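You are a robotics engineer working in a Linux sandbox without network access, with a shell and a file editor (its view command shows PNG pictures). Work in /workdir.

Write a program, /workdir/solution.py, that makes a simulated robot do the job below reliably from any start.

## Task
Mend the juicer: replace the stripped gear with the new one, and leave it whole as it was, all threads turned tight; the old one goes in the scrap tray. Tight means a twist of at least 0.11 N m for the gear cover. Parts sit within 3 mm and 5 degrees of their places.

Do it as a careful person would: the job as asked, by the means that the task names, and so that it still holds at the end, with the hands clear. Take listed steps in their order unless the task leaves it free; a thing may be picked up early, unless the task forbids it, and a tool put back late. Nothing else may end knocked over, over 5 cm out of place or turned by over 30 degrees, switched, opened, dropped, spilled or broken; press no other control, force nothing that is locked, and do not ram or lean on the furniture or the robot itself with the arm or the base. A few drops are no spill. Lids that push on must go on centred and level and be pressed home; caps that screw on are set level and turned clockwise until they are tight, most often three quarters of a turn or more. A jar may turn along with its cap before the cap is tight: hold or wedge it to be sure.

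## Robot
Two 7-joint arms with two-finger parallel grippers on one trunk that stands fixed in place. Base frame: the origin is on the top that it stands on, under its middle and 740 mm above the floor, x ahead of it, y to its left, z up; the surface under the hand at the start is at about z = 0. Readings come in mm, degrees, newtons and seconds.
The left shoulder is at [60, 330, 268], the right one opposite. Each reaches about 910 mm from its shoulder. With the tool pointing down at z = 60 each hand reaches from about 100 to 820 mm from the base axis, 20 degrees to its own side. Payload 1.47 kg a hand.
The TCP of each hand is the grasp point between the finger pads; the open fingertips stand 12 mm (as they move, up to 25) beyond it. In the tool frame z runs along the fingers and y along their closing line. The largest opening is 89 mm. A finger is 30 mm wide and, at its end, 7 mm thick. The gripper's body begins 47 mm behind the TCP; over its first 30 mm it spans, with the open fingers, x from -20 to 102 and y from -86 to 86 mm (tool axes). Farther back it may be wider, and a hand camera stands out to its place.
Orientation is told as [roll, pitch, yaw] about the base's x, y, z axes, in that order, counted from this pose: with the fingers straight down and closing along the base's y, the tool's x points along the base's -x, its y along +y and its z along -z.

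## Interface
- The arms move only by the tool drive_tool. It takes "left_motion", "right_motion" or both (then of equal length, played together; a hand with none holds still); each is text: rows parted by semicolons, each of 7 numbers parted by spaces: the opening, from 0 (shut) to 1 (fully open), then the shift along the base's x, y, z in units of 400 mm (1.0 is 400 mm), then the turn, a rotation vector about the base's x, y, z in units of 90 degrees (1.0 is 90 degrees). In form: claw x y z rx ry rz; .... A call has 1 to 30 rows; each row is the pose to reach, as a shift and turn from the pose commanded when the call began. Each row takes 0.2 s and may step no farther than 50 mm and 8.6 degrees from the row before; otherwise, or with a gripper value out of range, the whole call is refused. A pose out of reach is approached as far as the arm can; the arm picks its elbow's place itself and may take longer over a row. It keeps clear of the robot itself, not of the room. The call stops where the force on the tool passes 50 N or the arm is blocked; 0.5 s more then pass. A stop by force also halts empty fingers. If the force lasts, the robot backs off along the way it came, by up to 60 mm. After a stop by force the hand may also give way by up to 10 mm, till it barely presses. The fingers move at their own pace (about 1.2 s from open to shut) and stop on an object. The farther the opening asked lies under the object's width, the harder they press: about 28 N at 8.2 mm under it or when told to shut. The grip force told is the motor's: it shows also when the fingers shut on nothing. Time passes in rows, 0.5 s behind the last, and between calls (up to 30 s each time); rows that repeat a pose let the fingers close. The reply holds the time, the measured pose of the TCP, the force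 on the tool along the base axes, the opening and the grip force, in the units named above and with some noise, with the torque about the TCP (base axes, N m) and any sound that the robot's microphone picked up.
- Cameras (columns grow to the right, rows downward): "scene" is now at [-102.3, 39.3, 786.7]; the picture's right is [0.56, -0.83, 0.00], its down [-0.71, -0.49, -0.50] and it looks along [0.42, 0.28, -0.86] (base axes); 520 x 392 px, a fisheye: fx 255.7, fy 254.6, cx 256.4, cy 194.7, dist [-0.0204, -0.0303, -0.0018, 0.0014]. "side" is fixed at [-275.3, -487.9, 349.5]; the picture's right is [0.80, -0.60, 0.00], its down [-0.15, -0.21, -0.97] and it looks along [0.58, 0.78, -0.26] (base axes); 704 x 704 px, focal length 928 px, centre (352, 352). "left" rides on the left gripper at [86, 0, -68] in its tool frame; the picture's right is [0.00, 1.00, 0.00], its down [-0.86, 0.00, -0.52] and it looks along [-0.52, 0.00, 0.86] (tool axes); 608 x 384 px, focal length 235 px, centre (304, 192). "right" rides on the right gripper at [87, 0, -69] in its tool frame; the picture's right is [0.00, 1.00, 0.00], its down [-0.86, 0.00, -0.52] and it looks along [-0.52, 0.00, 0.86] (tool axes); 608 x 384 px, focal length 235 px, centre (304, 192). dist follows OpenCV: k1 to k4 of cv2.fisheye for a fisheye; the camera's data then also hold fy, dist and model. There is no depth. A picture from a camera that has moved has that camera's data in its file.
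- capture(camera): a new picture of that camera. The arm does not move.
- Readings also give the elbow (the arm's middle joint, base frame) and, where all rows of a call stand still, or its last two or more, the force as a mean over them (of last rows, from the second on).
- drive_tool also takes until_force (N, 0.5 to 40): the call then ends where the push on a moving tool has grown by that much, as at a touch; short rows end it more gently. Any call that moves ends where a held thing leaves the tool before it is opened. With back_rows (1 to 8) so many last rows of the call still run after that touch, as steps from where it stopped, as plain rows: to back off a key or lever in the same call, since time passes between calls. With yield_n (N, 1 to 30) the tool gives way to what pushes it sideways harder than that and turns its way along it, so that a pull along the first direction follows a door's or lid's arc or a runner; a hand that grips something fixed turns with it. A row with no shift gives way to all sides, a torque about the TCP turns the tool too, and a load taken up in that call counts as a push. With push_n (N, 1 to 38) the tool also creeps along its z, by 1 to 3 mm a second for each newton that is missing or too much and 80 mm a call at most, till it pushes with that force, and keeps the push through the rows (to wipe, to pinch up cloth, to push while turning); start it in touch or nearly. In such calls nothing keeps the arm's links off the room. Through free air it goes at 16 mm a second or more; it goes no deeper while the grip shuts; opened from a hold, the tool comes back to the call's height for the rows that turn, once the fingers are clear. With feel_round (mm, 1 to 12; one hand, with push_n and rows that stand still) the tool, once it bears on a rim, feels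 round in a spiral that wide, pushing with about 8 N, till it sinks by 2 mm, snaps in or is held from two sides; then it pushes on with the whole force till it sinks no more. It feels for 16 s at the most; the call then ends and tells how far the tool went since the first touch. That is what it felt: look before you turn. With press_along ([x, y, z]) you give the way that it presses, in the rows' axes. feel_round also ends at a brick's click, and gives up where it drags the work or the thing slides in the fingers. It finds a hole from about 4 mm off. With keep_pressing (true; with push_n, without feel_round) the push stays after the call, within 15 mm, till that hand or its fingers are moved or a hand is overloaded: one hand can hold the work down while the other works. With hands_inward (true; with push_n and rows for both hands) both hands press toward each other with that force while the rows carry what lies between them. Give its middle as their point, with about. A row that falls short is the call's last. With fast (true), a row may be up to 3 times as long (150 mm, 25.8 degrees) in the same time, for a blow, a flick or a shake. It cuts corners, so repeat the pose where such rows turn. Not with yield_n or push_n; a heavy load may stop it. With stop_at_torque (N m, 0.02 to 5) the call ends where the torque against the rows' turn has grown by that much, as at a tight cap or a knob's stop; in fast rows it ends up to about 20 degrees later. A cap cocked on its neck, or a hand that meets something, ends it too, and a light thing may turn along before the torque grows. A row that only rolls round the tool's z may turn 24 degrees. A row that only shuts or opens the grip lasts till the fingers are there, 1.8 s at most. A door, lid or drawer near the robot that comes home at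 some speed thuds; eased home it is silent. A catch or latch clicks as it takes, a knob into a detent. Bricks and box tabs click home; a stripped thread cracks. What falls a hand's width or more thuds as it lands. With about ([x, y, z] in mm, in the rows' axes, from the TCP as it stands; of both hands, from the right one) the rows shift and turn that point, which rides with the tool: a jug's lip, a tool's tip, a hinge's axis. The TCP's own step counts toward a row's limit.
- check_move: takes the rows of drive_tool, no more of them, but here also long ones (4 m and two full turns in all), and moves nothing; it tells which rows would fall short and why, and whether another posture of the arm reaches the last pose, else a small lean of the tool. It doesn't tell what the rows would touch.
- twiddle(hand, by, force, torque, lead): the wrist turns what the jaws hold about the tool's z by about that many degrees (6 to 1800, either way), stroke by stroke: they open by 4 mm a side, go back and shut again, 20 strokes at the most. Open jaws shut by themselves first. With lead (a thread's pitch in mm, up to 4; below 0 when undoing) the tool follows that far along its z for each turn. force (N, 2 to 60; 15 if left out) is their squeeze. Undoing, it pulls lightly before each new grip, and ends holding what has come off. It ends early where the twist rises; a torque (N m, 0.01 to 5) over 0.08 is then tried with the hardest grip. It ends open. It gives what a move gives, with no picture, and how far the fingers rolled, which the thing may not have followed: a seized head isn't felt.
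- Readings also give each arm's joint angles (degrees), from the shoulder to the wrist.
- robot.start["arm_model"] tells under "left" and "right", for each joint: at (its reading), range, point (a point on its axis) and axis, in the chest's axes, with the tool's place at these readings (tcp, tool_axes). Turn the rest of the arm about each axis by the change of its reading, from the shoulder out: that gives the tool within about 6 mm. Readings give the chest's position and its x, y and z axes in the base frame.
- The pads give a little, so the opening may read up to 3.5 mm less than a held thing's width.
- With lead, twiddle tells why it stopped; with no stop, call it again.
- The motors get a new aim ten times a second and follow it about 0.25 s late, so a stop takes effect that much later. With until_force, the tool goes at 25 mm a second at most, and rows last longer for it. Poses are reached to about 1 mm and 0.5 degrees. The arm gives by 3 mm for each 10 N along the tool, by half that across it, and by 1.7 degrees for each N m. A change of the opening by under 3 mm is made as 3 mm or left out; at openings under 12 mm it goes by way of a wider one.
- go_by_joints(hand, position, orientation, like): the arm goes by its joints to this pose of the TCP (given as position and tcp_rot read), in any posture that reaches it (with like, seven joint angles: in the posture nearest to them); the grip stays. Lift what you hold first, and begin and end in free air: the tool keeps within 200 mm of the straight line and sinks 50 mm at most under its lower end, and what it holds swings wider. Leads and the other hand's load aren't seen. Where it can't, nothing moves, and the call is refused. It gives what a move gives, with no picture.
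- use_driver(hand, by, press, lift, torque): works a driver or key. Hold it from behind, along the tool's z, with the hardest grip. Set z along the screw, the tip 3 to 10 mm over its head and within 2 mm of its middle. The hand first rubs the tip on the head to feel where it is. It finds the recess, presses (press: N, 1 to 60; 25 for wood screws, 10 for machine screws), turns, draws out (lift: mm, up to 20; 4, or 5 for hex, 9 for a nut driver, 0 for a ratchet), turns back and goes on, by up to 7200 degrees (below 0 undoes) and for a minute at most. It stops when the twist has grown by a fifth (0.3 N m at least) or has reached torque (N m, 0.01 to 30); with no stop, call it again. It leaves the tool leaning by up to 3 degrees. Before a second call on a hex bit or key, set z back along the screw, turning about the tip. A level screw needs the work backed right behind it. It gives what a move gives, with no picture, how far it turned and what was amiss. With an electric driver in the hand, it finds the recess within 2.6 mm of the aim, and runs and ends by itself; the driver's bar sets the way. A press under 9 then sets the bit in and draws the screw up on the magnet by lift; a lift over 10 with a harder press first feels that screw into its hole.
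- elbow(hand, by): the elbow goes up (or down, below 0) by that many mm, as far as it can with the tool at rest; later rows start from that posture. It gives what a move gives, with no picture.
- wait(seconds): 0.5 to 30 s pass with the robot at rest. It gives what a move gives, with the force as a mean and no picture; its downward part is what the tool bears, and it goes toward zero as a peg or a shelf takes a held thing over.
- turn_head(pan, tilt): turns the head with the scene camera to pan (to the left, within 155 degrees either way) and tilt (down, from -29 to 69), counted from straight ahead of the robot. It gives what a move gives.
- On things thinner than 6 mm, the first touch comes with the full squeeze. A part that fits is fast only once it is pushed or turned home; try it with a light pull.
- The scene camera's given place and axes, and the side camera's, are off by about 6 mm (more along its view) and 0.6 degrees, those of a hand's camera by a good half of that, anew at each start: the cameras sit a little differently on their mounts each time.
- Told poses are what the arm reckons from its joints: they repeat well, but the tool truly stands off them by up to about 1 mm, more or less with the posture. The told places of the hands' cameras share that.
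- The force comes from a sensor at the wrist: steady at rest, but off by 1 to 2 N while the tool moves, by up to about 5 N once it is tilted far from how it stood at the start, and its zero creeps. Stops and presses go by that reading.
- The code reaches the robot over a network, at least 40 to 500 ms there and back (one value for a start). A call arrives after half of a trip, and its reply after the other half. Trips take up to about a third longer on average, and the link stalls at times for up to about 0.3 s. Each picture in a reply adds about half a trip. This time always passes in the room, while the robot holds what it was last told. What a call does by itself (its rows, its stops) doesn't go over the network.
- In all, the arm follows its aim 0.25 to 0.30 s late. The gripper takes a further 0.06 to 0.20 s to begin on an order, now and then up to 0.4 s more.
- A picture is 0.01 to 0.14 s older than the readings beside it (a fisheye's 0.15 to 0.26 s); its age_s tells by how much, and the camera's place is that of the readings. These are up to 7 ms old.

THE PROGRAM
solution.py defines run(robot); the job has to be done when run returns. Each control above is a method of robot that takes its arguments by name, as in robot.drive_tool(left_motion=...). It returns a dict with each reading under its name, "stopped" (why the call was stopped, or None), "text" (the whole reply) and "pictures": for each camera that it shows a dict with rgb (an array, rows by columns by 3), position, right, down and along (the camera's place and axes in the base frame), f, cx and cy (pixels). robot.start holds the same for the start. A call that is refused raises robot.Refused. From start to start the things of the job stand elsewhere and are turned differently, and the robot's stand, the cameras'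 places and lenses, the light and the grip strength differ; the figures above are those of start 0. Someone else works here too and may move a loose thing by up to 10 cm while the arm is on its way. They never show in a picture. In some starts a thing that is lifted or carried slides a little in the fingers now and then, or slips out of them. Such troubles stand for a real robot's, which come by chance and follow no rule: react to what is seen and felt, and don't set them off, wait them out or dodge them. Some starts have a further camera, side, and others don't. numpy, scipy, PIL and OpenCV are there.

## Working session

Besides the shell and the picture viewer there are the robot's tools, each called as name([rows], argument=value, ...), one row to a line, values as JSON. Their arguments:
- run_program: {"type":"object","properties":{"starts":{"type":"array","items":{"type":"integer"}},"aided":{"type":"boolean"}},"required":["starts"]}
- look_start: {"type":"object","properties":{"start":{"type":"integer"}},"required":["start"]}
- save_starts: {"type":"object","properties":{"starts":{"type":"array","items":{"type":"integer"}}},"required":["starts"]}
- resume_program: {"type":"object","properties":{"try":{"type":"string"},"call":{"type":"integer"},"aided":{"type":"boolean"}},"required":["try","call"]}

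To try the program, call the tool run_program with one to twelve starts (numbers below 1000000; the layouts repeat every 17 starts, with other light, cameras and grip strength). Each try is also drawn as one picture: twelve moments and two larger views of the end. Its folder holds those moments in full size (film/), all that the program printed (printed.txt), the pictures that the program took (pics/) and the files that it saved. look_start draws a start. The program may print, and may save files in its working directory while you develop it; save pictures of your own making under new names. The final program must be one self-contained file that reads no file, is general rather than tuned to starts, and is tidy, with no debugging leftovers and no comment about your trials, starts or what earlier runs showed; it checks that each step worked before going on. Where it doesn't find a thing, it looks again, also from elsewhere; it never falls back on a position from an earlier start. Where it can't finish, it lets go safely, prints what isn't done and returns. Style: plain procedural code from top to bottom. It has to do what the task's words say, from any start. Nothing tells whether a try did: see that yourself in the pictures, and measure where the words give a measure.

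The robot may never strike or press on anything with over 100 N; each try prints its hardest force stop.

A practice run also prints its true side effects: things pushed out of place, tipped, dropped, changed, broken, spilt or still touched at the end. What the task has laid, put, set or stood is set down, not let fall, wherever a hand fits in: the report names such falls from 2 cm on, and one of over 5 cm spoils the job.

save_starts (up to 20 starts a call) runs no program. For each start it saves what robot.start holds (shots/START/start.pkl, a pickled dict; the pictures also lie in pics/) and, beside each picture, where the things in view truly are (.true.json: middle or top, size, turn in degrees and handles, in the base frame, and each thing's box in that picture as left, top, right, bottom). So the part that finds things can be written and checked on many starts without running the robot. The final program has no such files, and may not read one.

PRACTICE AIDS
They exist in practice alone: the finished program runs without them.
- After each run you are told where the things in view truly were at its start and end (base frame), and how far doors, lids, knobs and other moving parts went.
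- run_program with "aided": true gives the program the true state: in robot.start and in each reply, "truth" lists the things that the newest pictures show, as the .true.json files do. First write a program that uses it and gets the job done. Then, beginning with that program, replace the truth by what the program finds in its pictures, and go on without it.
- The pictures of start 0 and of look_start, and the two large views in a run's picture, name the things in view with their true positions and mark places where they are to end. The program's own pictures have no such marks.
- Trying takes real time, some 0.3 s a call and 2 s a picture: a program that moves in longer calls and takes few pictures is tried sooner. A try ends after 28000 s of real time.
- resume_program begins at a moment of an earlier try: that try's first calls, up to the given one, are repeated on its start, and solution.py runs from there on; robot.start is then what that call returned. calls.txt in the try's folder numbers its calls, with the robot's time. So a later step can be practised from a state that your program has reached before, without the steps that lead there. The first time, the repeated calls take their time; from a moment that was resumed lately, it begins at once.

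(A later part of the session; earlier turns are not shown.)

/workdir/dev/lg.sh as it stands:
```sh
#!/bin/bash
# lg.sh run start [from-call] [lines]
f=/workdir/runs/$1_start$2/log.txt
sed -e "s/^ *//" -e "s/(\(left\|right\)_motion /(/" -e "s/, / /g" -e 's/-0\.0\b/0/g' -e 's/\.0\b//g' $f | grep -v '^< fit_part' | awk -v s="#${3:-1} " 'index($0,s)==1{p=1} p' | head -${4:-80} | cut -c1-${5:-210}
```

run_program(starts=[254,237,1036,1053,1070,1087], aided=true)

```text
start 254: the program ran to its end; ended at 479 s after 330 calls; force stops 0; side effects: none; picture: runs/057_start254/film.png
truly, at the start (base frame, mm): juicer base middle [133.0, 186.0, 40.0], turned -30.0 degrees; new gear middle [271.0, -18.0, 10.0], turned -83.0 degrees; juice jug middle [142.0, 181.0, 115.0], turned -30.0 degrees; strainer middle [133.0, 186.0, 147.0], turned -30.0 degrees; juicing cone middle [133.0, 186.0, 165.0], turned -30.0 degrees; gear cover middle [133.0, 186.0, 87.0], turned -30.0 degrees; press scrap top [342.0, 130.0, 4.0], turned -73.0 degrees; scrap tray middle [342.0, 130.0, 13.0], turned -73.0 degrees; planet carrier middle [421.0, 371.0, 23.0], turned 45.0 degrees; ring gear middle [410.0, 297.0, 29.0], turned 45.0 degrees; nylon planet gear middle [467.0, 424.0, 19.0], turned 45.0 degrees; steel planet gear middle [502.0, 460.0, 19.0], turned 45.0 degrees; nylon planet gear middle [502.0, 389.0, 19.0], turned 45.0 degrees; gear board middle [474.0, 361.0, 12.0], turned 135.0 degrees
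truly, at the end (base frame, mm): juicer base middle [133.0, 186.0, 40.0], turned -30.0 degrees; new gear middle [162.0, 169.0, 72.0], turned -145.0 degrees; juice jug middle [141.0, 180.0, 115.0], turned -30.0 degrees; strainer middle [132.0, 186.0, 147.0], turned -30.0 degrees; juicing cone middle [132.0, 186.0, 165.0], turned -30.0 degrees; gear cover middle [133.0, 186.0, 87.0], turned -27.0 degrees; stripped gear middle [342.0, 130.0, 14.0], turned -30.0 degrees; press scrap top [342.0, 130.0, 4.0], turned -73.0 degrees; scrap tray middle [342.0, 130.0, 13.0], turned -73.0 degrees; ring gear middle [410.0, 297.0, 29.0], turned 45.0 degrees; planet carrier middle [421.0, 371.0, 23.0], turned 45.0 degrees
Done. The gear cover took a twist of 0.18 N m.
end 330 calls 43 pics 791 s real; cpu 15

start 237: the program ran to its end; ended at 492 s after 344 calls; force stops 0; side effects: none; picture: runs/057_start237/film.png
truly, at the start (base frame, mm): juicer base middle [133.0, 186.0, 40.0], turned -30.0 degrees; new gear middle [271.0, -17.0, 10.0], turned -83.0 degrees; juice jug middle [142.0, 181.0, 115.0], turned -30.0 degrees; strainer middle [133.0, 186.0, 147.0], turned -30.0 degrees; juicing cone middle [133.0, 186.0, 165.0], turned -30.0 degrees; gear cover middle [133.0, 186.0, 87.0], turned -30.0 degrees; press scrap top [342.0, 130.0, 4.0], turned -73.0 degrees; drill leaflet middle [411.0, 749.0, 133.0], turned 45.0 degrees; nylon planet gear middle [467.0, 424.0, 19.0], turned 45.0 degrees; steel planet gear middle [502.0, 460.0, 19.0], turned 45.0 degrees; scrap tray middle [342.0, 130.0, 13.0], turned -73.0 degrees; planet carrier middle [421.0, 371.0, 23.0], turned 45.0 degrees; nylon planet gear middle [502.0, 389.0, 19.0], turned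 45.0 degrees; steel planet gear middle [537.0, 424.0, 19.0], turned 45.0 degrees; drill nose middle [650.0, 509.0, 67.0], turned 45.0 degrees; gear board middle [474.0, 361.0, 12.0], turned 135.0 degrees
truly, at the end (base frame, mm): juicer base middle [133.0, 186.0, 40.0], turned -30.0 degrees; new gear middle [162.0, 169.0, 72.0], turned -114.0 degrees; juice jug middle [144.0, 180.0, 115.0], turned -30.0 degrees; strainer middle [133.0, 185.0, 147.0], turned -30.0 degrees; juicing cone middle [133.0, 186.0, 165.0], turned -44.0 degrees; gear cover middle [133.0, 186.0, 87.0], turned -149.0 degrees; stripped gear middle [341.0, 131.0, 14.0], turned -30.0 degrees; press scrap top [342.0, 130.0, 4.0], turned -73.0 degrees; scrap tray middle [342.0, 130.0, 13.0], turned -73.0 degrees; ring gear middle [410.0, 297.0, 29.0], turned 45.0 degrees; planet carrier middle [421.0, 371.0, 23.0], turned 45.0 degrees
#313 !! move cone base/bring_to_seat/look_at_seat 135.00 233.90 the hand was stopped on its way: stopped in row 5 (right han
Done. The gear cover took a twist of 0.19 N m.
end 344 calls 46 pics 854 s real; cpu 15

start 1036: the program ran to its end; ended at 820 s after 490 calls; force stops 0; side effects: none; picture: runs/057_start1036/film.png
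truly, at the start (base frame, mm): juicer base middle [133.0, 186.0, 40.0], turned -30.0 degrees; new gear middle [271.0, -17.0, 10.0], turned -83.0 degrees; juice jug middle [142.0, 181.0, 115.0], turned -30.0 degrees; strainer middle [133.0, 186.0, 147.0], turned -30.0 degrees; juicing cone middle [133.0, 186.0, 165.0], turned -30.0 degrees; gear cover middle [133.0, 186.0, 87.0], turned -30.0 degrees; press scrap top [342.0, 130.0, 4.0], turned -73.0 degrees; drill leaflet middle [411.0, 749.0, 133.0], turned 45.0 degrees; scrap tray middle [342.0, 130.0, 13.0], turned -73.0 degrees; nylon planet gear middle [467.0, 424.0, 19.0], turned 45.0 degrees; steel planet gear middle [502.0, 460.0, 19.0], turned 45.0 degrees; planet carrier middle [421.0, 371.0, 23.0], turned 45.0 degrees; nylon planet gear middle [502.0, 389.0, 19.0], turned 45.0 degrees; steel planet gear middle [537.0, 424.0, 19.0], turned 45.0 degrees; gear board middle [474.0, 361.0, 12.0], turned 135.0 degrees; ring gear middle [410.0, 297.0, 29.0], turned 45.0 degrees
truly, at the end (base frame, mm): juicer base middle [133.0, 187.0, 40.0], turned -31.0 degrees; new gear middle [162.0, 169.0, 72.0], turned -83.0 degrees; drive gear middle [133.0, 188.0, 122.0], turned 0.0 degrees; juice jug middle [144.0, 181.0, 115.0], turned -30.0 degrees; strainer middle [135.0, 187.0, 147.0], turned -29.0 degrees; juicing cone middle [167.0, 177.0, 163.0], turned 41.0 degrees; gear cover middle [133.0, 187.0, 87.0], turned -53.0 degrees; stripped gear middle [341.0, 132.0, 13.0], turned -30.0 degrees; press scrap top [342.0, 130.0, 4.0], turned -73.0 degrees; wear plate middle [484.0, 308.0, 23.0], turned 45.0 degrees; scrap tray middle [342.0, 130.0, 13.0], turned -73.0 degrees; ring gear middle [410.0, 297.0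, 29.0], turned 45.0 degrees; nylon planet gear middle [537.0, 354.0, 19.0], turned 45.0 degrees; gear board middle [474.0, 361.0, 12.0], turned 135.0 degrees; steel planet gear middle [573.0, 389.0, 19.0], turned 45.0 degrees; nylon planet gear middle [502.0, 389.0, 19.0], turned 45.0 degrees
#35 !! move cone table/put_aside/set_down the hand was stopped on its way: stopped in row 4 (right han
#41 !! recover cone/check_part cone/examine cone the hand cannot get there
#47 !! recover cone/check_part cone/examine cone the hand cannot get there
#349 !! ug base/check_part jug/level_strainer/reseat_strainer 150.55 the hand was stopped on its way: out of reach
#381 !! move cone base/grip cone/examine cone the cone is not where it was
#394 !! recover cone/check_part cone/examine cone the cone is not where it was
#418 !! recover cone/check_part cone/examine cone the cone is not where it was
#438 !! recover cone/find_again cone/search cone 0 the cone is nowhere to be seen
#451 !! recover cone/check_part cone/examine cone the cone is not where it was
Stopped because the cone is not where it was.
Not done: not fitted or not tight: cone.
end 490 calls 93 pics 1252 s real; cpu 28

start 1053: the program ran to its end; ended at 505 s after 345 calls; force stops 0; side effects: none; picture: runs/057_start1053/film.png
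truly, at the start (base frame, mm): juicer base middle [133.0, 186.0, 40.0], turned -30.0 degrees; new gear middle [271.0, -17.0, 10.0], turned -83.0 degrees; juice jug middle [142.0, 181.0, 115.0], turned -30.0 degrees; strainer middle [133.0, 186.0, 147.0], turned -30.0 degrees; juicing cone middle [133.0, 186.0, 165.0], turned -30.0 degrees; gear cover middle [133.0, 186.0, 87.0], turned -30.0 degrees; press scrap top [342.0, 130.0, 4.0], turned -73.0 degrees; nylon planet gear middle [467.0, 424.0, 19.0], turned 45.0 degrees; steel planet gear middle [502.0, 460.0, 19.0], turned 45.0 degrees; planet carrier middle [421.0, 371.0, 23.0], turned 45.0 degrees; drill leaflet middle [411.0, 749.0, 133.0], turned 45.0 degrees; nylon planet gear middle [502.0, 389.0, 19.0], turned 45.0 degrees; steel planet gear middle [537.0, 424.0, 19.0], turned 45.0 degrees; gear board middle [474.0, 361.0, 12.0], turned 135.0 degrees; drill nose middle [650.0, 509.0, 67.0], turned 45.0 degrees; ring gear middle [410.0, 297.0, 29.0], turned 45.0 degrees
truly, at the end (base frame, mm): juicer base middle [133.0, 186.0, 40.0], turned -30.0 degrees; new gear middle [162.0, 169.0, 72.0], turned -173.0 degrees; juice jug middle [142.0, 181.0, 115.0], turned -31.0 degrees; strainer middle [133.0, 187.0, 147.0], turned -31.0 degrees; juicing cone middle [133.0, 186.0, 165.0], turned -1.0 degrees; gear cover middle [133.0, 186.0, 87.0], turned -23.0 degrees; stripped gear middle [341.0, 131.0, 14.0], turned -30.0 degrees; press scrap top [342.0, 130.0, 4.0], turned -73.0 degrees; scrap tray middle [342.0, 130.0, 13.0], turned -73.0 degrees; ring gear middle [410.0, 297.0, 29.0], turned 45.0 degrees; planet carrier middle [421.0, 371.0, 23.0], turned 45.0 degrees
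#187 !! ove drive gear base/bring_to_seat/look_at_seat 135.10 175.40 the hand was stopped on its way: out of reach
Done. The gear cover took a twist of 0.18 N m.
end 345 calls 47 pics 877 s real; cpu 16

start 1070: the program ran to its end; ended at 549 s after 354 calls; force stops 0; side effects: none; picture: runs/057_start1070/film.png
truly, at the start (base frame, mm): juicer base middle [133.0, 186.0, 40.0], turned -30.0 degrees; new gear middle [271.0, -17.0, 10.0], turned -83.0 degrees; juice jug middle [142.0, 181.0, 115.0], turned -30.0 degrees; strainer middle [133.0, 186.0, 147.0], turned -30.0 degrees; juicing cone middle [133.0, 186.0, 165.0], turned -30.0 degrees; gear cover middle [133.0, 186.0, 87.0], turned -30.0 degrees; press scrap top [342.0, 130.0, 4.0], turned -73.0 degrees; drill leaflet middle [411.0, 749.0, 133.0], turned 45.0 degrees; nylon planet gear middle [467.0, 424.0, 19.0], turned 45.0 degrees; steel planet gear middle [502.0, 460.0, 19.0], turned 45.0 degrees; planet carrier middle [421.0, 371.0, 23.0], turned 45.0 degrees; nylon planet gear middle [502.0, 389.0, 19.0], turned 45.0 degrees; steel planet gear middle [537.0, 424.0, 19.0], turned 45.0 degrees; drill nose middle [650.0, 509.0, 67.0], turned 45.0 degrees; gear board middle [474.0, 361.0, 12.0], turned 135.0 degrees; ring gear middle [410.0, 297.0, 29.0], turned 45.0 degrees
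truly, at the end (base frame, mm): juicer base middle [133.0, 186.0, 40.0], turned -30.0 degrees; new gear middle [162.0, 169.0, 72.0], turned -143.0 degrees; juice jug middle [142.0, 181.0, 115.0], turned -30.0 degrees; strainer middle [133.0, 186.0, 147.0], turned -30.0 degrees; juicing cone middle [133.0, 186.0, 165.0], turned -30.0 degrees; gear cover middle [133.0, 186.0, 87.0], turned -147.0 degrees; stripped gear middle [341.0, 131.0, 14.0], turned -30.0 degrees; press scrap top [342.0, 130.0, 4.0], turned -73.0 degrees; scrap tray middle [342.0, 130.0, 13.0], turned -73.0 degrees; ring gear middle [410.0, 297.0, 29.0], turned 45.0 degrees; planet carrier middle [421.0, 371.0, 23.0], turned 45.0 degrees
#289 !! move jug base/bring_to_seat the hand was stopped on its way: stopped in row 5 (right han
Done. The gear cover took a twist of 0.18 N m.
end 354 calls 48 pics 895 s real; cpu 16

start 1087: the program ran to its end; ended at 475 s after 328 calls; force stops 0; side effects: none; picture: runs/057_start1087/film.png
truly, at the start (base frame, mm): juicer base middle [133.0, 186.0, 40.0], turned -30.0 degrees; new gear middle [271.0, -17.0, 10.0], turned -83.0 degrees; juice jug middle [142.0, 181.0, 115.0], turned -30.0 degrees; strainer middle [133.0, 186.0, 147.0], turned -30.0 degrees; juicing cone middle [133.0, 186.0, 165.0], turned -30.0 degrees; gear cover middle [133.0, 186.0, 87.0], turned -30.0 degrees; press scrap top [342.0, 130.0, 4.0], turned -73.0 degrees; nylon planet gear middle [467.0, 424.0, 19.0], turned 45.0 degrees; steel planet gear middle [502.0, 460.0, 19.0], turned 45.0 degrees; planet carrier middle [421.0, 371.0, 23.0], turned 45.0 degrees; drill leaflet middle [411.0, 749.0, 133.0], turned 45.0 degrees; nylon planet gear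 middle [502.0, 389.0, 19.0], turned 45.0 degrees; steel planet gear middle [537.0, 424.0, 19.0], turned 45.0 degrees; gear board middle [474.0, 361.0, 12.0], turned 135.0 degrees; ring gear middle [410.0, 297.0, 29.0], turned 45.0 degrees; scrap tray middle [342.0, 130.0, 13.0], turned -73.0 degrees
truly, at the end (base frame, mm): juicer base middle [133.0, 186.0, 40.0], turned -30.0 degrees; new gear middle [162.0, 169.0, 72.0], turned -83.0 degrees; juice jug middle [142.0, 181.0, 115.0], turned -31.0 degrees; strainer middle [133.0, 186.0, 147.0], turned -31.0 degrees; juicing cone middle [133.0, 186.0, 165.0], turned -30.0 degrees; gear cover middle [133.0, 186.0, 87.0], turned -117.0 degrees; stripped gear middle [341.0, 131.0, 14.0], turned -30.0 degrees; press scrap top [342.0, 130.0, 4.0], turned -73.0 degrees; scrap tray middle [342.0, 130.0, 13.0], turned -73.0 degrees; ring gear middle [410.0, 297.0, 29.0], turned 45.0 degrees; planet carrier middle [421.0, 371.0, 23.0], turned 45.0 degrees
Done. The gear cover took a twist of 0.19 N m.
end 328 calls 42 pics 777 s real; cpu 15
```

```bash
cd /workdir && dev/lg.sh 057 1036 32 75 215 | grep -v "^GAP" | sed -e 's/; the commanded pose.*//' -e 's/F \[[^]]*\] M \[[^]]*\] //' | cut -c1-190
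```

```text
#32 t50.2 drive ((2)) [133.2 186.2 167] [-0.4 0 134.9] w 51.9 J7 132.2 E [101 -217 540] 
> lift 
#33 t53.3 drive ((11) (until_force 9.00)) [133 186.1 220.2] [-0.4 0 134.9] w 51.9 J7 130.8 E [93.1 -230.9 546.9] 
H juicing cone in tool [0.1 0.1 2.2] tilt 1 footz 192
> put_aside 
#34 check_move every row is in reach
> set_down [170 40 28.5] -225.11 0.00
#35 t55.3 drive ((12)) [153.5 105.2 234.5] [0 0.1 135] w 10.5 J7 121.3 E [56 -300.1 564] stopped in row 4 (right hand): the held thing left the tool
H juicing cone in tool [-42.8 -29.2 72.4] tilt 91 footz 123
!! Trouble('the hand was stopped on its way: stopped in row 4 (right hand): the held thing left the tool
> recover cone
> free_the_hand 
#36 t56.6 drive ((2)) [153.7 105 234.4] [0.1 0.2 135] w 50.3 J7 121.3 E [57 -299.7 564] 
#37 t58.4 drive ((5)) [153.8 104.8 309.9] [-0.2 0 135] w 69.4 J7 120.5 E [49.9 -310.1 565.1] 
> find_again cone
#38 t59.8 drive ((2)) [153.6 105 330.1] [-0.2 0 135] w 69.4 J7 120.6 E [49.9 -310.1 565.1] 
#39 capture v011
< recognise cone [153.6 105.1 0] 220 = [136.8 172.6 139] err [-7.2 16.6]
> check_part cone
> examine cone
> clear_the_way [136.8 172.6 167]
#40 t62.7 drive ((6)) [267.5 22.4 329.9] [-0.2 0 135] w 69.4 J7 102 E [38 -337.9 564.9] 
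#41 t66.6 drive ((15)) [267.1 22.8 330] [0.2 0 -120.5] w 69.4 J7 0 E [50 -345 564.9] 
!! Trouble('the hand cannot get there')
> recover cone
> free_the_hand 
#42 t68 drive ((2)) [267.4 22.6 329.8] [0.1 0 -120.6] w 77.6 J7 0 E [50 -345 564.9] 
#43 t69.3 drive ((2)) [267.4 22.6 329.8] [0.1 0 -120.6] w 77.6 J7 0 E [50 -345 564.9] 
> find_again cone
#44 t70.7 drive ((2)) [267.4 22.6 329.8] [0.1 0 -120.5] w 77.6 J7 0 E [50 -345 564.9] 
#45 capture v012
T drive gear [133 187 122] tilt 1 yaw -30 footz 69 
< recognise cone [136.8 172.6 139] 220 = [128 168.4 139] err [-16 12.4]
> check_part cone
> examine cone
> clear_the_way [128 168.4 167]
#46 t73.3 drive ((4)) [324.2 -18.3 329.8] [0.1 0 -120.6] w 77.6 J7 -8.7 E [51.9 -348 565.2] 
#47 t74.8 drive ((3)) [324.6 -18.7 329.7] [0.1 0 -130.4] w 77.6 J7 0.8 E [50.9 -346.9 565.1] 
!! Trouble('the hand cannot get there')
> recover cone
> free_the_hand 
#48 t76.5 drive ((2)) [324.6 -18.6 329.7] [0.1 0 -130.4] w 85.4 J7 0.8 E [50.9 -346.9 565.1] 
#49 t77.8 drive ((2)) [324.5 -18.6 329.7] [0.1 0 -130.4] w 85.4 J7 0.8 E [50.9 -346.9 565.1] 
> find_again cone
#50 t79.1 drive ((2)) [324.7 -18.9 330.5] [0.1 0 -130.4] w 85.4 J7 0.8 E [50.9 -346.9 565.1] 
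#51 capture v013
< recognise cone [128 168.4 139] 220 = [128.4 165.6 139] err [-15.6 9.6]
> check_part cone
> examine cone
#52 t81.4 drive ((3)) [353.6 -39 330.7] [0.1 0 -130.4] w 85.4 J7 -3.6 E [54.8 -344.1 564.9] 
#53 t82.7 drive ((2)) [353.1 -38.9 330.7] [0 -0.1 -135.2] w 85.4 J7 1.1 E [54.8 -344.1 564.9] 
#54 t85 drive ((7)) [353.3 -39 331.2] [-0.2 -25 -135.1] w 85.4 J7 -0.8 E [128 -258 549] 
#55 check_move every row is in reach
#56 t88.4 drive ((11)) [128.2 165.6 252.4] [-0.2 -25 -105.3] w 69.4 J7 8.7 E [102.9 -149.9 502] 
#57 capture v014
< recognise cone [128.4 165.6 139] = None 
#58 t91 drive ((5)) [128.6 165.3 362.5] [-0.2 -24.9 -105.3] w 69.4 J7 10.1 E [104 -120.8 474.9] 
#59 capture v015
< recognise cone [128.4 165.6 139] 200 = [66.8 108.3 139] err [-77.2 -47.7]
#60 t93.1 drive ((3)) [155.4 100.6 361.8] [-0.2 -25 -105.4] w 69.4 J7 4.5 E [99.9 -200 532.9] 
#61 t95 drive ((5)) [255.2 52.9 362.5] [-0.2 -25 -105.4] w 69.4 J7 -9.1 E [115 -222.1 540] 
#62 t96.5 drive ((3)) [254.9 53 362.2] [0 -25 -116.9] w 69.4 J7 0.7 E [119 -222.1 538.9] 
#63 t98.7 drive ((7)) [255.3 52.9 362.1] [-0.1 -0.4 -116.9] w 69.4 J7 -0.7 E [60.1 -321.9 565.9] 
#64 check_move every row is in reach
#65 t101.6 drive ((8)) [66 108.8 251.9] [0 0.1 -135.2] w 69.4 J7 42 E [46.1 -312.1 565] 
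#66 capture v016
< recognise cone [66.8 108.3 139] = [58.1 75.5 139] err [-85.9 -80.5]
#67 check_move every row is in reach
#68 t104.1 drive ((3)) [58.3 75.9 252.2] [0 0.1 -135.2] w 69.4 J7 41.3 E [36 -345.1 563.9] 
#69 capture v017
< recognise cone [58.1 75.5 139] = [54.6 60.9 139] err [-89.4 -95.1]
```

```bash
cd /workdir && dev/lg.sh 057 1036 335 100 300 | grep -v "^GAP\|every row" | sed -e 's/; the commanded pose.*//' -e 's/ M \[[^]]*\] / /' | cut -c1-200 | head -72
```

```text
#335 t578.7 drive ((2)) [194.7 187.7 201.7] [0 -0.1 -89.3] F [0 0.1 -0.2] w 0 J7 -6 E [139.1 -224 535.1] 
#336 t580.6 drive ((2)) [194.7 187.7 201.7] [0 -0.2 -89.3] F [0.2 0 0] w 24.2 J7 -6 E [139.1 -224 535.1] 
#337 t582.4 drive ((4)) [194 187.4 250.3] [0 -0.1 -89.2] F [-0.2 0.2 -0.5] w 24.2 J7 -7.5 E [129.9 -232.1 540.2] 
> examine jug
#339 t586.7 drive ((16)) [134.5 186.5 249.7] [0 -0.1 164.8] F [-0.1 0.3 -0.4] w 35.9 J7 101.6 E [100.1 -235 548.2] 
#340 capture v046
< recognise jug [134.4 186.7 89] = [133.5 186.1 89] err [0.5 0.1]
< examine jug = {..} 
> strainer_askew 
#342 t589.2 drive ((2)) [133.2 185.7 249.9] [0 -0.1 164.8] F [-0.1 0.1 -0.4] w 35.9 J7 101.6 E [98.9 -236.2 548] 
#343 t590.9 drive ((4)) [133.7 188.3 203.9] [0.1 0.7 164.7] F [-2.1 -10 30.7] w 38.6 J7 103.7 E [106.9 -225.1 542] 
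#344 t592.3 drive ((14) (until_force 3.00)) [134.3 187.4 204.5] [0.4 0.5 164.7] F [-0.1 -2 3.4] w 36.3 J7 103.4 E [106.9 -224.9 543] 
#345 t594 drive ((4)) [133 186 248.7] [-0.1 -0.1 164.7] F [-0.2 0.1 -0.4] w 35.9 J7 101.8 E [98.7 -236.1 547.9] 
< strainer_askew  = True 
> reseat_strainer 150.55
#346 check_move right hand would fall short: row 5 6 7 8 9 10 (row 5: the arm would meet the other arm; short by 6 mm and 29 degrees; another posture of the arm reaches the last pose)
#348 t599.1 drive ((22)) [95.1 163 226.5] [-0.1 -0.1 -92.2] F [0 0.1 -0.4] w 24.2 J7 1.8 E [85.9 -254 554.8] right hand out of reach approached as far as the arm can: row 17 (row 17: the arm would mee
#349 t600.6 drive ((3)) [109.1 94.2 226.1] [0 0 -92.2] F [0.1 0 -0.3] w 24.2 J7 -10.4 E [28 -313 564.1] 
!! Trouble('the hand was stopped on its way: out of reach')
> recover jug
> free_the_hand 
#350 t602.2 drive ((2)) [108.9 94.5 226.1] [0 -0.1 -92.2] F [-0.1 0.1 -0.3] w 32 J7 -10.3 E [28.9 -312.9 564.1] 
#351 t604.3 drive ((6)) [109.3 94 309.9] [-0.1 0 -92.2] F [-0.1 0.1 -0.3] w 32 J7 -11.5 E [19 -323 563] 
> find_again jug
> check_part jug
> level_strainer 
> examine jug
#353 t610.6 drive ((25)) [133.5 185.8 249.8] [0.1 0.1 105.1] F [-0.1 0.2 -0.2] w 35.9 J7 162.9 E [108 -236.9 547] 
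#354 capture v047
< recognise jug [133.5 186.1 89] = [133.5 186.6 89] err [0.5 0.6]
< examine jug = {..} 
> strainer_askew 
#356 t614.5 drive ((10)) [133.4 186.6 250] [0.1 0 165] F [0 0 -0.3] w 35.9 J7 104.4 E [115 -236 545.3] 
#357 t616.1 drive ((4)) [131.8 187.2 202.3] [0.6 0.9 164.9] F [-2.7 -12.4 31.3] w 39.8 J7 108.1 E [129 -225.2 538.1] 
#358 t617.5 drive ((14) (until_force 3.00)) [132.7 186.2 203.5] [0.4 0.6 165] F [-0.2 -2.5 5.2] w 35.9 J7 107.3 E [128.1 -227 539] 
T juicing cone [161 171 163] tilt 89 yaw 37 footz 124 moved 2
#359 t619.1 drive ((4)) [133 186.8 248.2] [-0.1 0 165] F [0 0.1 -0.4] w 35.5 J7 104.8 E [117 -237 545] 
T juicing cone [163 173 162] tilt 90 yaw 41 footz 124 moved 3
< strainer_askew  = True 
> reseat_strainer -29.45
#361 t623.6 drive ((16)) [193.3 187.2 218.4] [0 -0.2 -89.3] F [-0.2 0 -0.3] w 23.8 J7 1.2 E [176 -232.9 523.9] 
#362 t626.2 drive ((20) (until_force 3.00)) [193.8 187.6 204] [0 -0.3 -89.4] F [0 -0.1 -0.2] w 23.8 J7 1.8 E [179.9 -230.9 522.2] 
#363 t627.9 drive ((2)) [193.8 187.6 204] [0 -0.2 -89.4] F [-0.1 0 -0.1] w 0 J7 1.8 E [179 -230.9 521.9] 
#364 t629.5 drive ((2)) [193.5 186.6 203.6] [0 -0.2 -89.4] F [-0.2 0 -0.3] w 24.2 J7 1.8 E [179 -231.9 523] 
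T juicing cone [162 172 162] tilt 91 yaw 45 footz 123 moved 1
#365 t631.2 drive ((4)) [192.8 186.9 250.3] [0 -0.2 -89.3] F [0 -0.1 -0.3] w 24.2 J7 -0.3 E [167.2 -236.9 530] 
> examine jug
#367 t635.6 drive ((16)) [133.3 186.6 249.6] [0.1 -0.1 165] F [0.1 0.1 -0.3] w 35.9 J7 104.3 E [115 -235.9 544.9] 
#368 capture v048
< recognise jug [133.5 186.6 89] = [133.6 186.3 89] err [0.6 0.3]
< examine jug = {..} 
> strainer_askew 
#370 t637.9 drive ((2)) [133.4 186.7 249.7] [0.1 -0.2 165] F [0 0 -0.4] w 35.9 J7 104.3 E [115 -235.9 544.9] 
#371 t639.5 drive ((4)) [133.6 186.2 185.7] [-0.1 -0.1 164.9] F [-0.5 -0.3 0.2] w 35.9 J7 107.4 E [130.7 -225 537.9] 
T juicing cone [167 177 164] tilt 89 yaw 41 footz 134 moved 7
#372 t643 drive ((13) (until_force 3.00)) [133.9 186.4 160.7] [-0.2 -0.1 164.9] F [-0.3 -0.2 0.5] w 35.9 J7 108.7 E [137.9 -218 533] 
T drive gear [133 188 122] tilt 2 yaw 0 footz 69 moved 1
T strainer [135 187 147] tilt 0 yaw -29 footz 133 moved 2
#373 t645 drive ((6)) [134 185.9 250.2] [-0.3 -0.1 164.9] F [-0.1 0.1 -0.3] w 35.9 J7 104.3 E [115.1 -239.1 546] 
< strainer_askew  = False 
> examine jug
#375 t646.7 drive ((2)) [134 186 250] [-0.3 -0.2 164.9] F [-0.2 0 -0.4] w 35.9 J7 104.4 E [115 -238.1 545.9] 
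#376 capture v049
< recognise jug [133.6 186.3 89] = [135.6 186.9 89] err [0.6 -0.1]
< examine jug = {..} 
< handle_direction [135.6 186.9 89] = -29.65 
> move cone base
> grip cone
> examine cone
#378 t650.9 drive ((11)) [55.5 61.6 251.6] [-0.3 0.1 -135.3] F [-0.2 0.2 -0.5] w 69.8 J7 32.1 E [-19.9 -355.9 554.1] 
#379 capture v050
< recognise cone [54.6 60.9 139] = None 
```

```bash
cd /workdir && dev/lg.sh 057 1053 180 50 420 | grep -v "^GAP\|^H\|^T" | sed -e 's/; the commanded pose.*//' -e 's/F \[[^]]*\] M \[[^]]*\] //' | cut -c1-330 | head -36; grep -h "would fall short" runs/057_*/log.txt | grep -o "(row [0-9]*: [a-z' ]*" | sed 's/row [0-9]*//' | sort | uniq -c
```

```text
#180 t261.5 drive ((2)) [169.4 40.9 133.6] [0 -0.1 134.8] w 36.5 J7 109.5 E [21.1 -305 562.1] 
#181 t265.1 drive ((15) (until_force 4.00)) [169.1 40.6 62.4] [0 -0.1 134.8] w 36.5 J7 122.2 E [91 -273.1 559] 
#182 t266.7 drive ((2)) [169.1 40.6 62.4] [0 -0.1 134.8] w 11.6 J7 122.2 E [91 -273.1 559] 
> lift 
#183 t268.1 drive ((4) (until_force 9.00)) [169.7 40.9 80.2] [0.2 0.3 134.8] w 11.6 J7 118.3 E [71.1 -281 560.9] 
> bring_to_seat 
#184 check_move every row is in reach
> look_at_seat 135.10 175.40
#185 check_move every row is in reach
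#186 t270.8 drive ((11)) [101.7 200.3 176.2] [-0.1 0.2 134.8] w 11.6 J7 144.8 E [141.9 -209 527] right hand out of reach approached as far as the arm can: row 9 (row 9: the arm would meet the other arm; short by 30 mm and 0 degrees)
#187 t272 drive ((3)) [124.1 133.7 175.9] [0.2 -0.2 135] w 11.6 J7 131.1 E [91.9 -265 557] 
!! Trouble('the hand was stopped on its way: out of reach')
> recover drive gear
> free_the_hand 
> lift 
> put_aside 
#188 check_move every row is in reach
> set_down [199.6 55.4 62.9] -225.15 0.00
#189 t274.4 drive ((8)) [200 55.3 85.2] [0.2 0 135] w 11.6 J7 118.9 E [99 -273.8 558.1] 
#190 t277.4 drive ((13) (until_force 3.00)) [200 55.9 62.4] [0.2 -0.1 135] w 11.6 J7 124.8 E [125.1 -265.2 551] 
> let_go 0.00
#191 t278.8 drive ((2)) [200 55.9 62.4] [0.2 -0.1 135] w 35.6 J7 124.8 E [126.1 -264.9 551] 
#192 t280.6 drive ((6)) [199.9 54.9 148.8] [0 -0.1 135.1] w 35.6 J7 107.9 E [37 -293.1 562.9] 
> find_again drive gear
#193 t282.7 drive ((7)) [199.5 55.3 329.9] [0 -0.1 135.1] w 35.6 J7 102.8 E [-11 -316.2 556.9] 
#194 capture v028
< recognise drive gear [200.2 55.4 0] 220 = [199.9 55.5 0] err [-0.1 -0.5]
> check_part drive gear
> examine drive gear
#195 check_move every row is in reach
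#196 t285.1 drive ((7)) [199 55.9 148.9] [0.1 -0.1 135.1] w 35.6 J7 108.1 E [37.1 -292.9 563] 
#197 capture v029
< recognise drive gear [199.9 55.5 0] = [199.9 55.5 0] err [-0.1 -0.5]
< examine drive gear = {..} 
> examine base
#198 check_move every row is in reach
     39 (: the arm would meet the other arm
```

```bash
cd /workdir; ls; wc -l src/*.py; cat build.sh; cat dev/ed.py; cat src/00_head.py src/10_motion.py
```

```text
build.sh
dev
pics
runs
shots
solution.py
src
start0
   94 src/00_head.py
  159 src/10_motion.py
  204 src/20_vision.py
  296 src/30_room.py
  271 src/40_finding.py
  618 src/50_job.py
 1642 total
#!/bin/bash
cd /workdir; cat src/*.py > solution.py; [ "$1" = final ] || cat dev/hooks.py >> solution.py; [ "$1" = inject ] && { cat dev/inject.py >> solution.py; echo "INJ.update($2)" >> solution.py; }; python -m pyflakes solution.py 2>/dev/null | head; python -c "import ast;ast.parse(open('solution.py').read())"; wc -l solution.py
H,M,V,R,F,J=['/workdir/src/%s.py'%x for x in ('00_head','10_motion','20_vision','30_room','40_finding','50_job')]
def sub(f,a,b,n=1):
    s=open(f).read(); assert s.count(a)>=1,(f,a); assert n==0 or s.count(a)==n,(f,a,s.count(a)); open(f,'w').write(s.replace(a,b))
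def put(f,name,text):
    """replace a whole function"""
    s=open(f).read(); a=s.index('def %s('%name); b=s.find('\n\n\n',a)
    open(f,'w').write(s[:a]+text.strip('\n')+(s[b:] if b>0 else '\n'))
"""Mends the juicer: takes it apart, swaps the stripped gear for the new one and builds it up again.

Lengths are in mm, angles in degrees, places in the robot's base frame. A part's place is that of its
foot: the middle of its underside.
"""
import cv2
import numpy as np
from scipy import ndimage
from scipy.optimize import least_squares
from scipy.spatial.transform import Rotation

# seat: height of the foot on the juicer; slack: how far over it a touch still counts as home.
# grip: height of the TCP over the foot. opening and width: the fingers before and after they shut.
# patch: colour, radius and height of the part seen from above. shape: contours as (sign, rings); each is
# the outline of its rings (radius, height), lighter (1) or darker (-1) than what lies around, or either (0).
PARTS = {
    'base': dict(radius=68, height=81, seat=0, opening=22, patch=('grey', 64, 45),
                 shape=[(1, [(67.6, 3), (68, 12), (65, 45), (59.5, 62), (54.5, 67)]), (-1, [(52.1, 66.6)])]),
    'old gear': dict(radius=17, height=19, seat=62, grip=31, opening=22, width=13.3, patch=('yellow', 16, 8)),
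    'new gear': dict(radius=17, height=19, seat=62, slack=9, grip=31, opening=22, width=13.3,
                     patch=('white', 16, 8)),
    'drive gear': dict(radius=27, height=104, seat=70, slack=6, grip=62, opening=36, width=12, patch=('dark', 26, 6),
                       shape=[(0, [(27.3, 2), (27.3, 7)]), (-1, [(5.6, 14), (5.6, 98), (3, 104)])]),
    'cover': dict(radius=59, height=49, seat=62, slack=10, grip=53, opening=54, width=38.7, patch=('grey', 59, 20),
                  shape=[(0, [(59.1, 25.8)]), (-1, [(6.8, 49)])]),
    'jug': dict(radius=62, height=72, seat=89, slack=24, grip=45, opening=36, width=10.8, patch=('orange', 61, 66),
                shape=[(0, [(61.5, 52), (61.4, 71.8)]), (-1, [(57.2, 70.8)])]),
    'cone': dict(radius=27, height=52, seat=139, slack=10, grip=28, opening=70, width=54, patch=('grey', 27, 18),
                 shape=[(0, [(27.4, 1), (27.1, 16), (23.7, 28), (16.6, 40), (7.8, 49), (1, 52)])]),
    'tray': dict(radius=72, height=25, patch=('red', 55, 14)),
}
SMALL_GEARS = ('old gear', 'new gear')
ASSEMBLY = ('new gear', 'drive gear', 'cover', 'jug', 'cone')
BORE_HEIGHT = 18.6          # of a small gear's top
PIN_RADIUS = 34.0           # from the juicer's axis to the small gear's pin, over which the jug's handle belongs
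PINION_ANGLE = 36.7         # round the juicer's axis from that pin to the motor's pinion
HANDLE_LINE = ((72, 41), (77, 41), (82, 40), (87, 38), (91, 35), (94, 30), (95, 24))
HANDLE_GRIP = 86.0          # from the jug's axis to where its handle is held
SPOUT = 64.0                # from the jug's axis to the middle of its spout, opposite the handle
STRAINER_WALL = 59.3        # from the jug's axis to the middle of the strainer's wall
STRAINER_GRIP = 81.0        # TCP over the jug's foot at that wall
STRAINER_TOUCH = 71.5       # TCP over the jug's foot with the fingertips on the strainer's floor
COVER_GRIP = 128.5          # lowest TCP at the cover's knob that keeps the palm off the shaft
THREAD_LEAD = 3.0
THREAD_TURN = 540.0
THREAD_PUSH = 3.0           # N
TIGHT = 0.11                # N m
GIVE = 0.25                 # mm by which the hand yields to each newton that pushes it sideways
TRAY_FLOOR = 4.0
SLIDE = 20.0                # how far a part may sink in the fingers and still be held

FULL_OPENING = 88.8
SHOULDER = {'left': np.array([60.0, 330.0, 0.0]), 'right': np.array([60.0, -330.0, 0.0])}
INWARD = {'left': -1, 'right': 1}
LOOKOUTS = ((35, 420, 0), (5, 400, -45), (60, 450, 45), (-25, 400, 0))      # the arm's swing and reach, the head's pan
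LEVELS = (0, 30, 55, 85, 120, 165, 220, 280)
CELL = 5.0
FOLDED = 320.0              # with the hand nearer to its shoulder, the elbow swings out behind, where a wall may be
LEAN = -25.0                # the tool's pitch for things that an upright hand does not reach
PITCH_PACE = 4.0

NOW = {}        # the robot, its newest readings and the hand at work
AIM = {}        # for each hand: the commanded place, orientation, pitch, unwound yaw and opening
MOUNT = {}      # for each camera: its offset and turn on its mount
ROOM = {}       # what is known of the free space over the table
PLACES = {}     # for each thing: where its foot was last seen or put
BUILT = []      # the parts that sit on the juicer, from the base up
HELD = {}       # the part in the hand and its foot in tool axes
JOB = {}        # how far the work has come


class Trouble(Exception):
    """A step did not work."""


def wrap(angle):
    return (angle + 180) % 360 - 180


def heading(angle):
    return np.array([np.cos(np.radians(angle)), np.sin(np.radians(angle)), 0.0])


def bearing(start, end):
    offset = np.asarray(end) - start
    return np.degrees(np.arctan2(offset[..., 1], offset[..., 0]))


def apart(one, other):
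    return np.linalg.norm((np.asarray(one) - other)[..., :2], axis=-1)


def at_height(place, z):
    return np.array([place[0], place[1], z], float)


# ---------------------------------------------------------------- arms

def order(control, **arguments):
    """Calls a control of the robot and keeps its readings."""
    try:
        reply = getattr(NOW['robot'], control)(**arguments)
    except NOW['robot'].Refused as refusal:
        raise Trouble('the robot refused a move: %s' % refusal)
    NOW.update({key: value for key, value in reply.items() if key.startswith(('left_', 'right_', 'head'))})
    return reply


def orientation(roll, pitch, yaw):
    return Rotation.from_euler('xyz', [roll, pitch, yaw], degrees=True).as_matrix() @ np.diag([-1.0, 1.0, -1.0])


def tool_pose(hand):
    return np.array(NOW[hand + '_position'], float), orientation(*NOW[hand + '_tcp_rot'])


def fingertip(opening):
    """How far the fingertips stand beyond the TCP."""
    return np.sqrt(55 ** 2 - (opening / 2 - 9) ** 2) - 30


def trust_readings(hand, share=1.0):
    """Moves the hand's commanded pose, as this program reckons it, toward the measured one."""
    aim = AIM[hand]
    place, turn = tool_pose(hand)
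    slip = Rotation.from_matrix(turn @ aim['turn'].T).as_rotvec()
    aim['place'] = aim['place'] + share * (place - aim['place'])
    aim['turn'] = Rotation.from_rotvec(share * slip).as_matrix() @ aim['turn']
    aim['yaw'] += share * wrap(NOW[hand + '_tcp_rot'][2] - aim['yaw'])


def wrist_angle(hand, place, yaw):
    """About where the last joint stands with the tool at this place and yaw."""
    swing = wrap(bearing(SHOULDER[hand], place) - bearing(SHOULDER[hand], AIM[hand]['place']))
    return wrap(INWARD[hand] * NOW[hand + '_joint angles'][6] + swing - yaw + AIM[hand]['yaw'])


def unwound(hand, place, yaw):
    """The same yaw, counted so that the wrist gets there within its range."""
    swing = wrap(bearing(SHOULDER[hand], place) - bearing(SHOULDER[hand], AIM[hand]['place']))
    return AIM[hand]['yaw'] + INWARD[hand] * NOW[hand + '_joint angles'][6] + swing - wrist_angle(hand, place, yaw)


def steps_through(hand, stops, pace, turn_pace):
    """Cuts the way through these (place, yaw) into steps of at most that many mm and degrees."""
    place, yaw = AIM[hand]['place'], AIM[hand]['yaw']
    steps = []
    for next_place, next_yaw in stops:
        count = int(np.ceil(max(np.linalg.norm(next_place - place) / pace, abs(next_yaw - yaw) / turn_pace) - 0.01))
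        steps += [(place + (next_place - place) * i / count, yaw + (next_yaw - yaw) * i / count)
                  for i in range(1, count + 1)]
        place, yaw = next_place, next_yaw
    return steps or [(place, yaw)]


def present_pitch(hand):
    return np.degrees(np.arcsin(np.clip(AIM[hand]['turn'][2, 0], -1, 1)))


def motion_rows(hand, steps, opening):
    aim = AIM[hand]
    rows, pitch = [], present_pitch(hand)
    for place, yaw in steps:
        pitch += np.clip(aim['pitch'] - pitch, -PITCH_PACE, PITCH_PACE)
        turn = Rotation.from_matrix(orientation(0, pitch, yaw) @ aim['turn'].T).as_rotvec(degrees=True)
        numbers = np.r_[min(opening / FULL_OPENING, 1), (place - aim['place']) / 400, turn / 90]
        rows.append(' '.join('%.5f' % number for number in numbers))
    return {hand + '_motion': '; '.join(rows)}


def drive(stops, opening=None, pace=35.0, turn_pace=7.5, settle=1, **options):
    """Moves the working hand through these (place, yaw). Gives why it stopped short, or None."""
    hand = NOW['hand']
    aim = AIM[hand]
    aim['opening'] = aim['opening'] if opening is None else opening
    steps = steps_through(hand, stops, pace, turn_pace)
    steps += steps[-1:] * max(settle, int(abs(aim['pitch'] - present_pitch(hand)) / PITCH_PACE) + 1 - len(steps))
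    while steps:
        count = min(len(steps), 30)
        while abs(steps[count - 1][1] - aim['yaw']) > 175:
            count -= 1
        reply = order('drive_tool', **motion_rows(hand, steps[:count], aim['opening']), **options)
        (place, yaw), steps = steps[count - 1], steps[count:]
        (reached, turned), turn = tool_pose(hand), orientation(0, aim['pitch'], yaw)
        short = 'out of reach' in reply['text'] and (
            np.linalg.norm(reached - place) > 3 or np.linalg.norm(turned - turn) > 0.075)
        if reply['stopped'] and 'until_force' in options:
            aim.update(place=at_height(place, reached[2]), turn=turn, yaw=yaw)
            if apart(reached, place) > 3:
                trust_readings(hand)
        elif reply['stopped'] or short or 'feel_round' in options:
            trust_readings(hand)
        else:
            aim.update(place=at_height(place, reached[2]) if 'push_n' in options else place, turn=turn, yaw=yaw)
            trust_readings(hand, 0.25)
        if reply['stopped'] or short:
            return reply['stopped'] or 'out of reach'
    return None


def set_height(z, **options):
    aim = AIM[NOW['hand']]
    return drive([(at_height(aim['place'], z), aim['yaw'])], **options)


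def feel_down(z, pace=2.5, force=3.0):
    """Lowers the hand to z, or till it touches something. Gives why it stopped, or None."""
    return set_height(z, pace=pace, until_force=force, settle=0)


def set_fingers(opening):
    set_height(AIM[NOW['hand']]['place'][2], opening=opening)
    return NOW[NOW['hand'] + '_width']


def set_pitch(pitch):
    """Leans the tool about the line along which its fingers close; below 0 the camera sinks."""
    aim = AIM[NOW['hand']]
    aim['pitch'] = pitch
    if set_height(aim['place'][2]):
        raise Trouble('the hand cannot lean here')


def hand_height():
    return NOW[NOW['hand'] + '_position'][2]


def first_refused(stops, opening):
    """The number of the first of these stops that the arm would not get to, or None."""
    hand = NOW['hand']
    steps = steps_through(hand, stops, 1e4, 80)
    aim = AIM[hand]
    rows = ['%.4f %.5f %.5f %.5f 0 0 %.5f' % (min(opening / FULL_OPENING, 1), *(place - aim['place']) / 400,
                                              (yaw - aim['yaw']) / 90) for place, yaw in steps]
    text = order('check_move', **{hand + '_motion': '; '.join(rows)})['text']
    if 'fall short' not in text:
        return None
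    row = int(text.split('row ')[1].replace(',', ' ').split()[0])
    return next((i for i in range(len(stops)) if len(steps_through(hand, stops[:i + 1], 1e4, 80)) >= row), 0)


def go_to_posture(hand, joints):
    """Brings an arm into a posture by its joints."""
    model = NOW['arm_model'][hand]
    place, turn = np.array(model['tcp'], float), np.array(model['tool_axes'], float).T
    for i in reversed(range(7)):
        axis = np.array(model['axis'][i]) / np.linalg.norm(model['axis'][i])
        swing = Rotation.from_rotvec(axis * (joints[i] - model['at'][i]), degrees=True).as_matrix()
        place, turn = model['point'][i] + swing @ (place - model['point'][i]), swing @ turn
    angles = Rotation.from_matrix(turn @ orientation(0, 0, 0)).as_euler('xyz', degrees=True)
    order('go_by_joints', hand=hand, position=(place + NOW['chest position']).tolist(),
          orientation=angles.tolist(), like=[float(angle) for angle in joints])
    trust_readings(hand)
```

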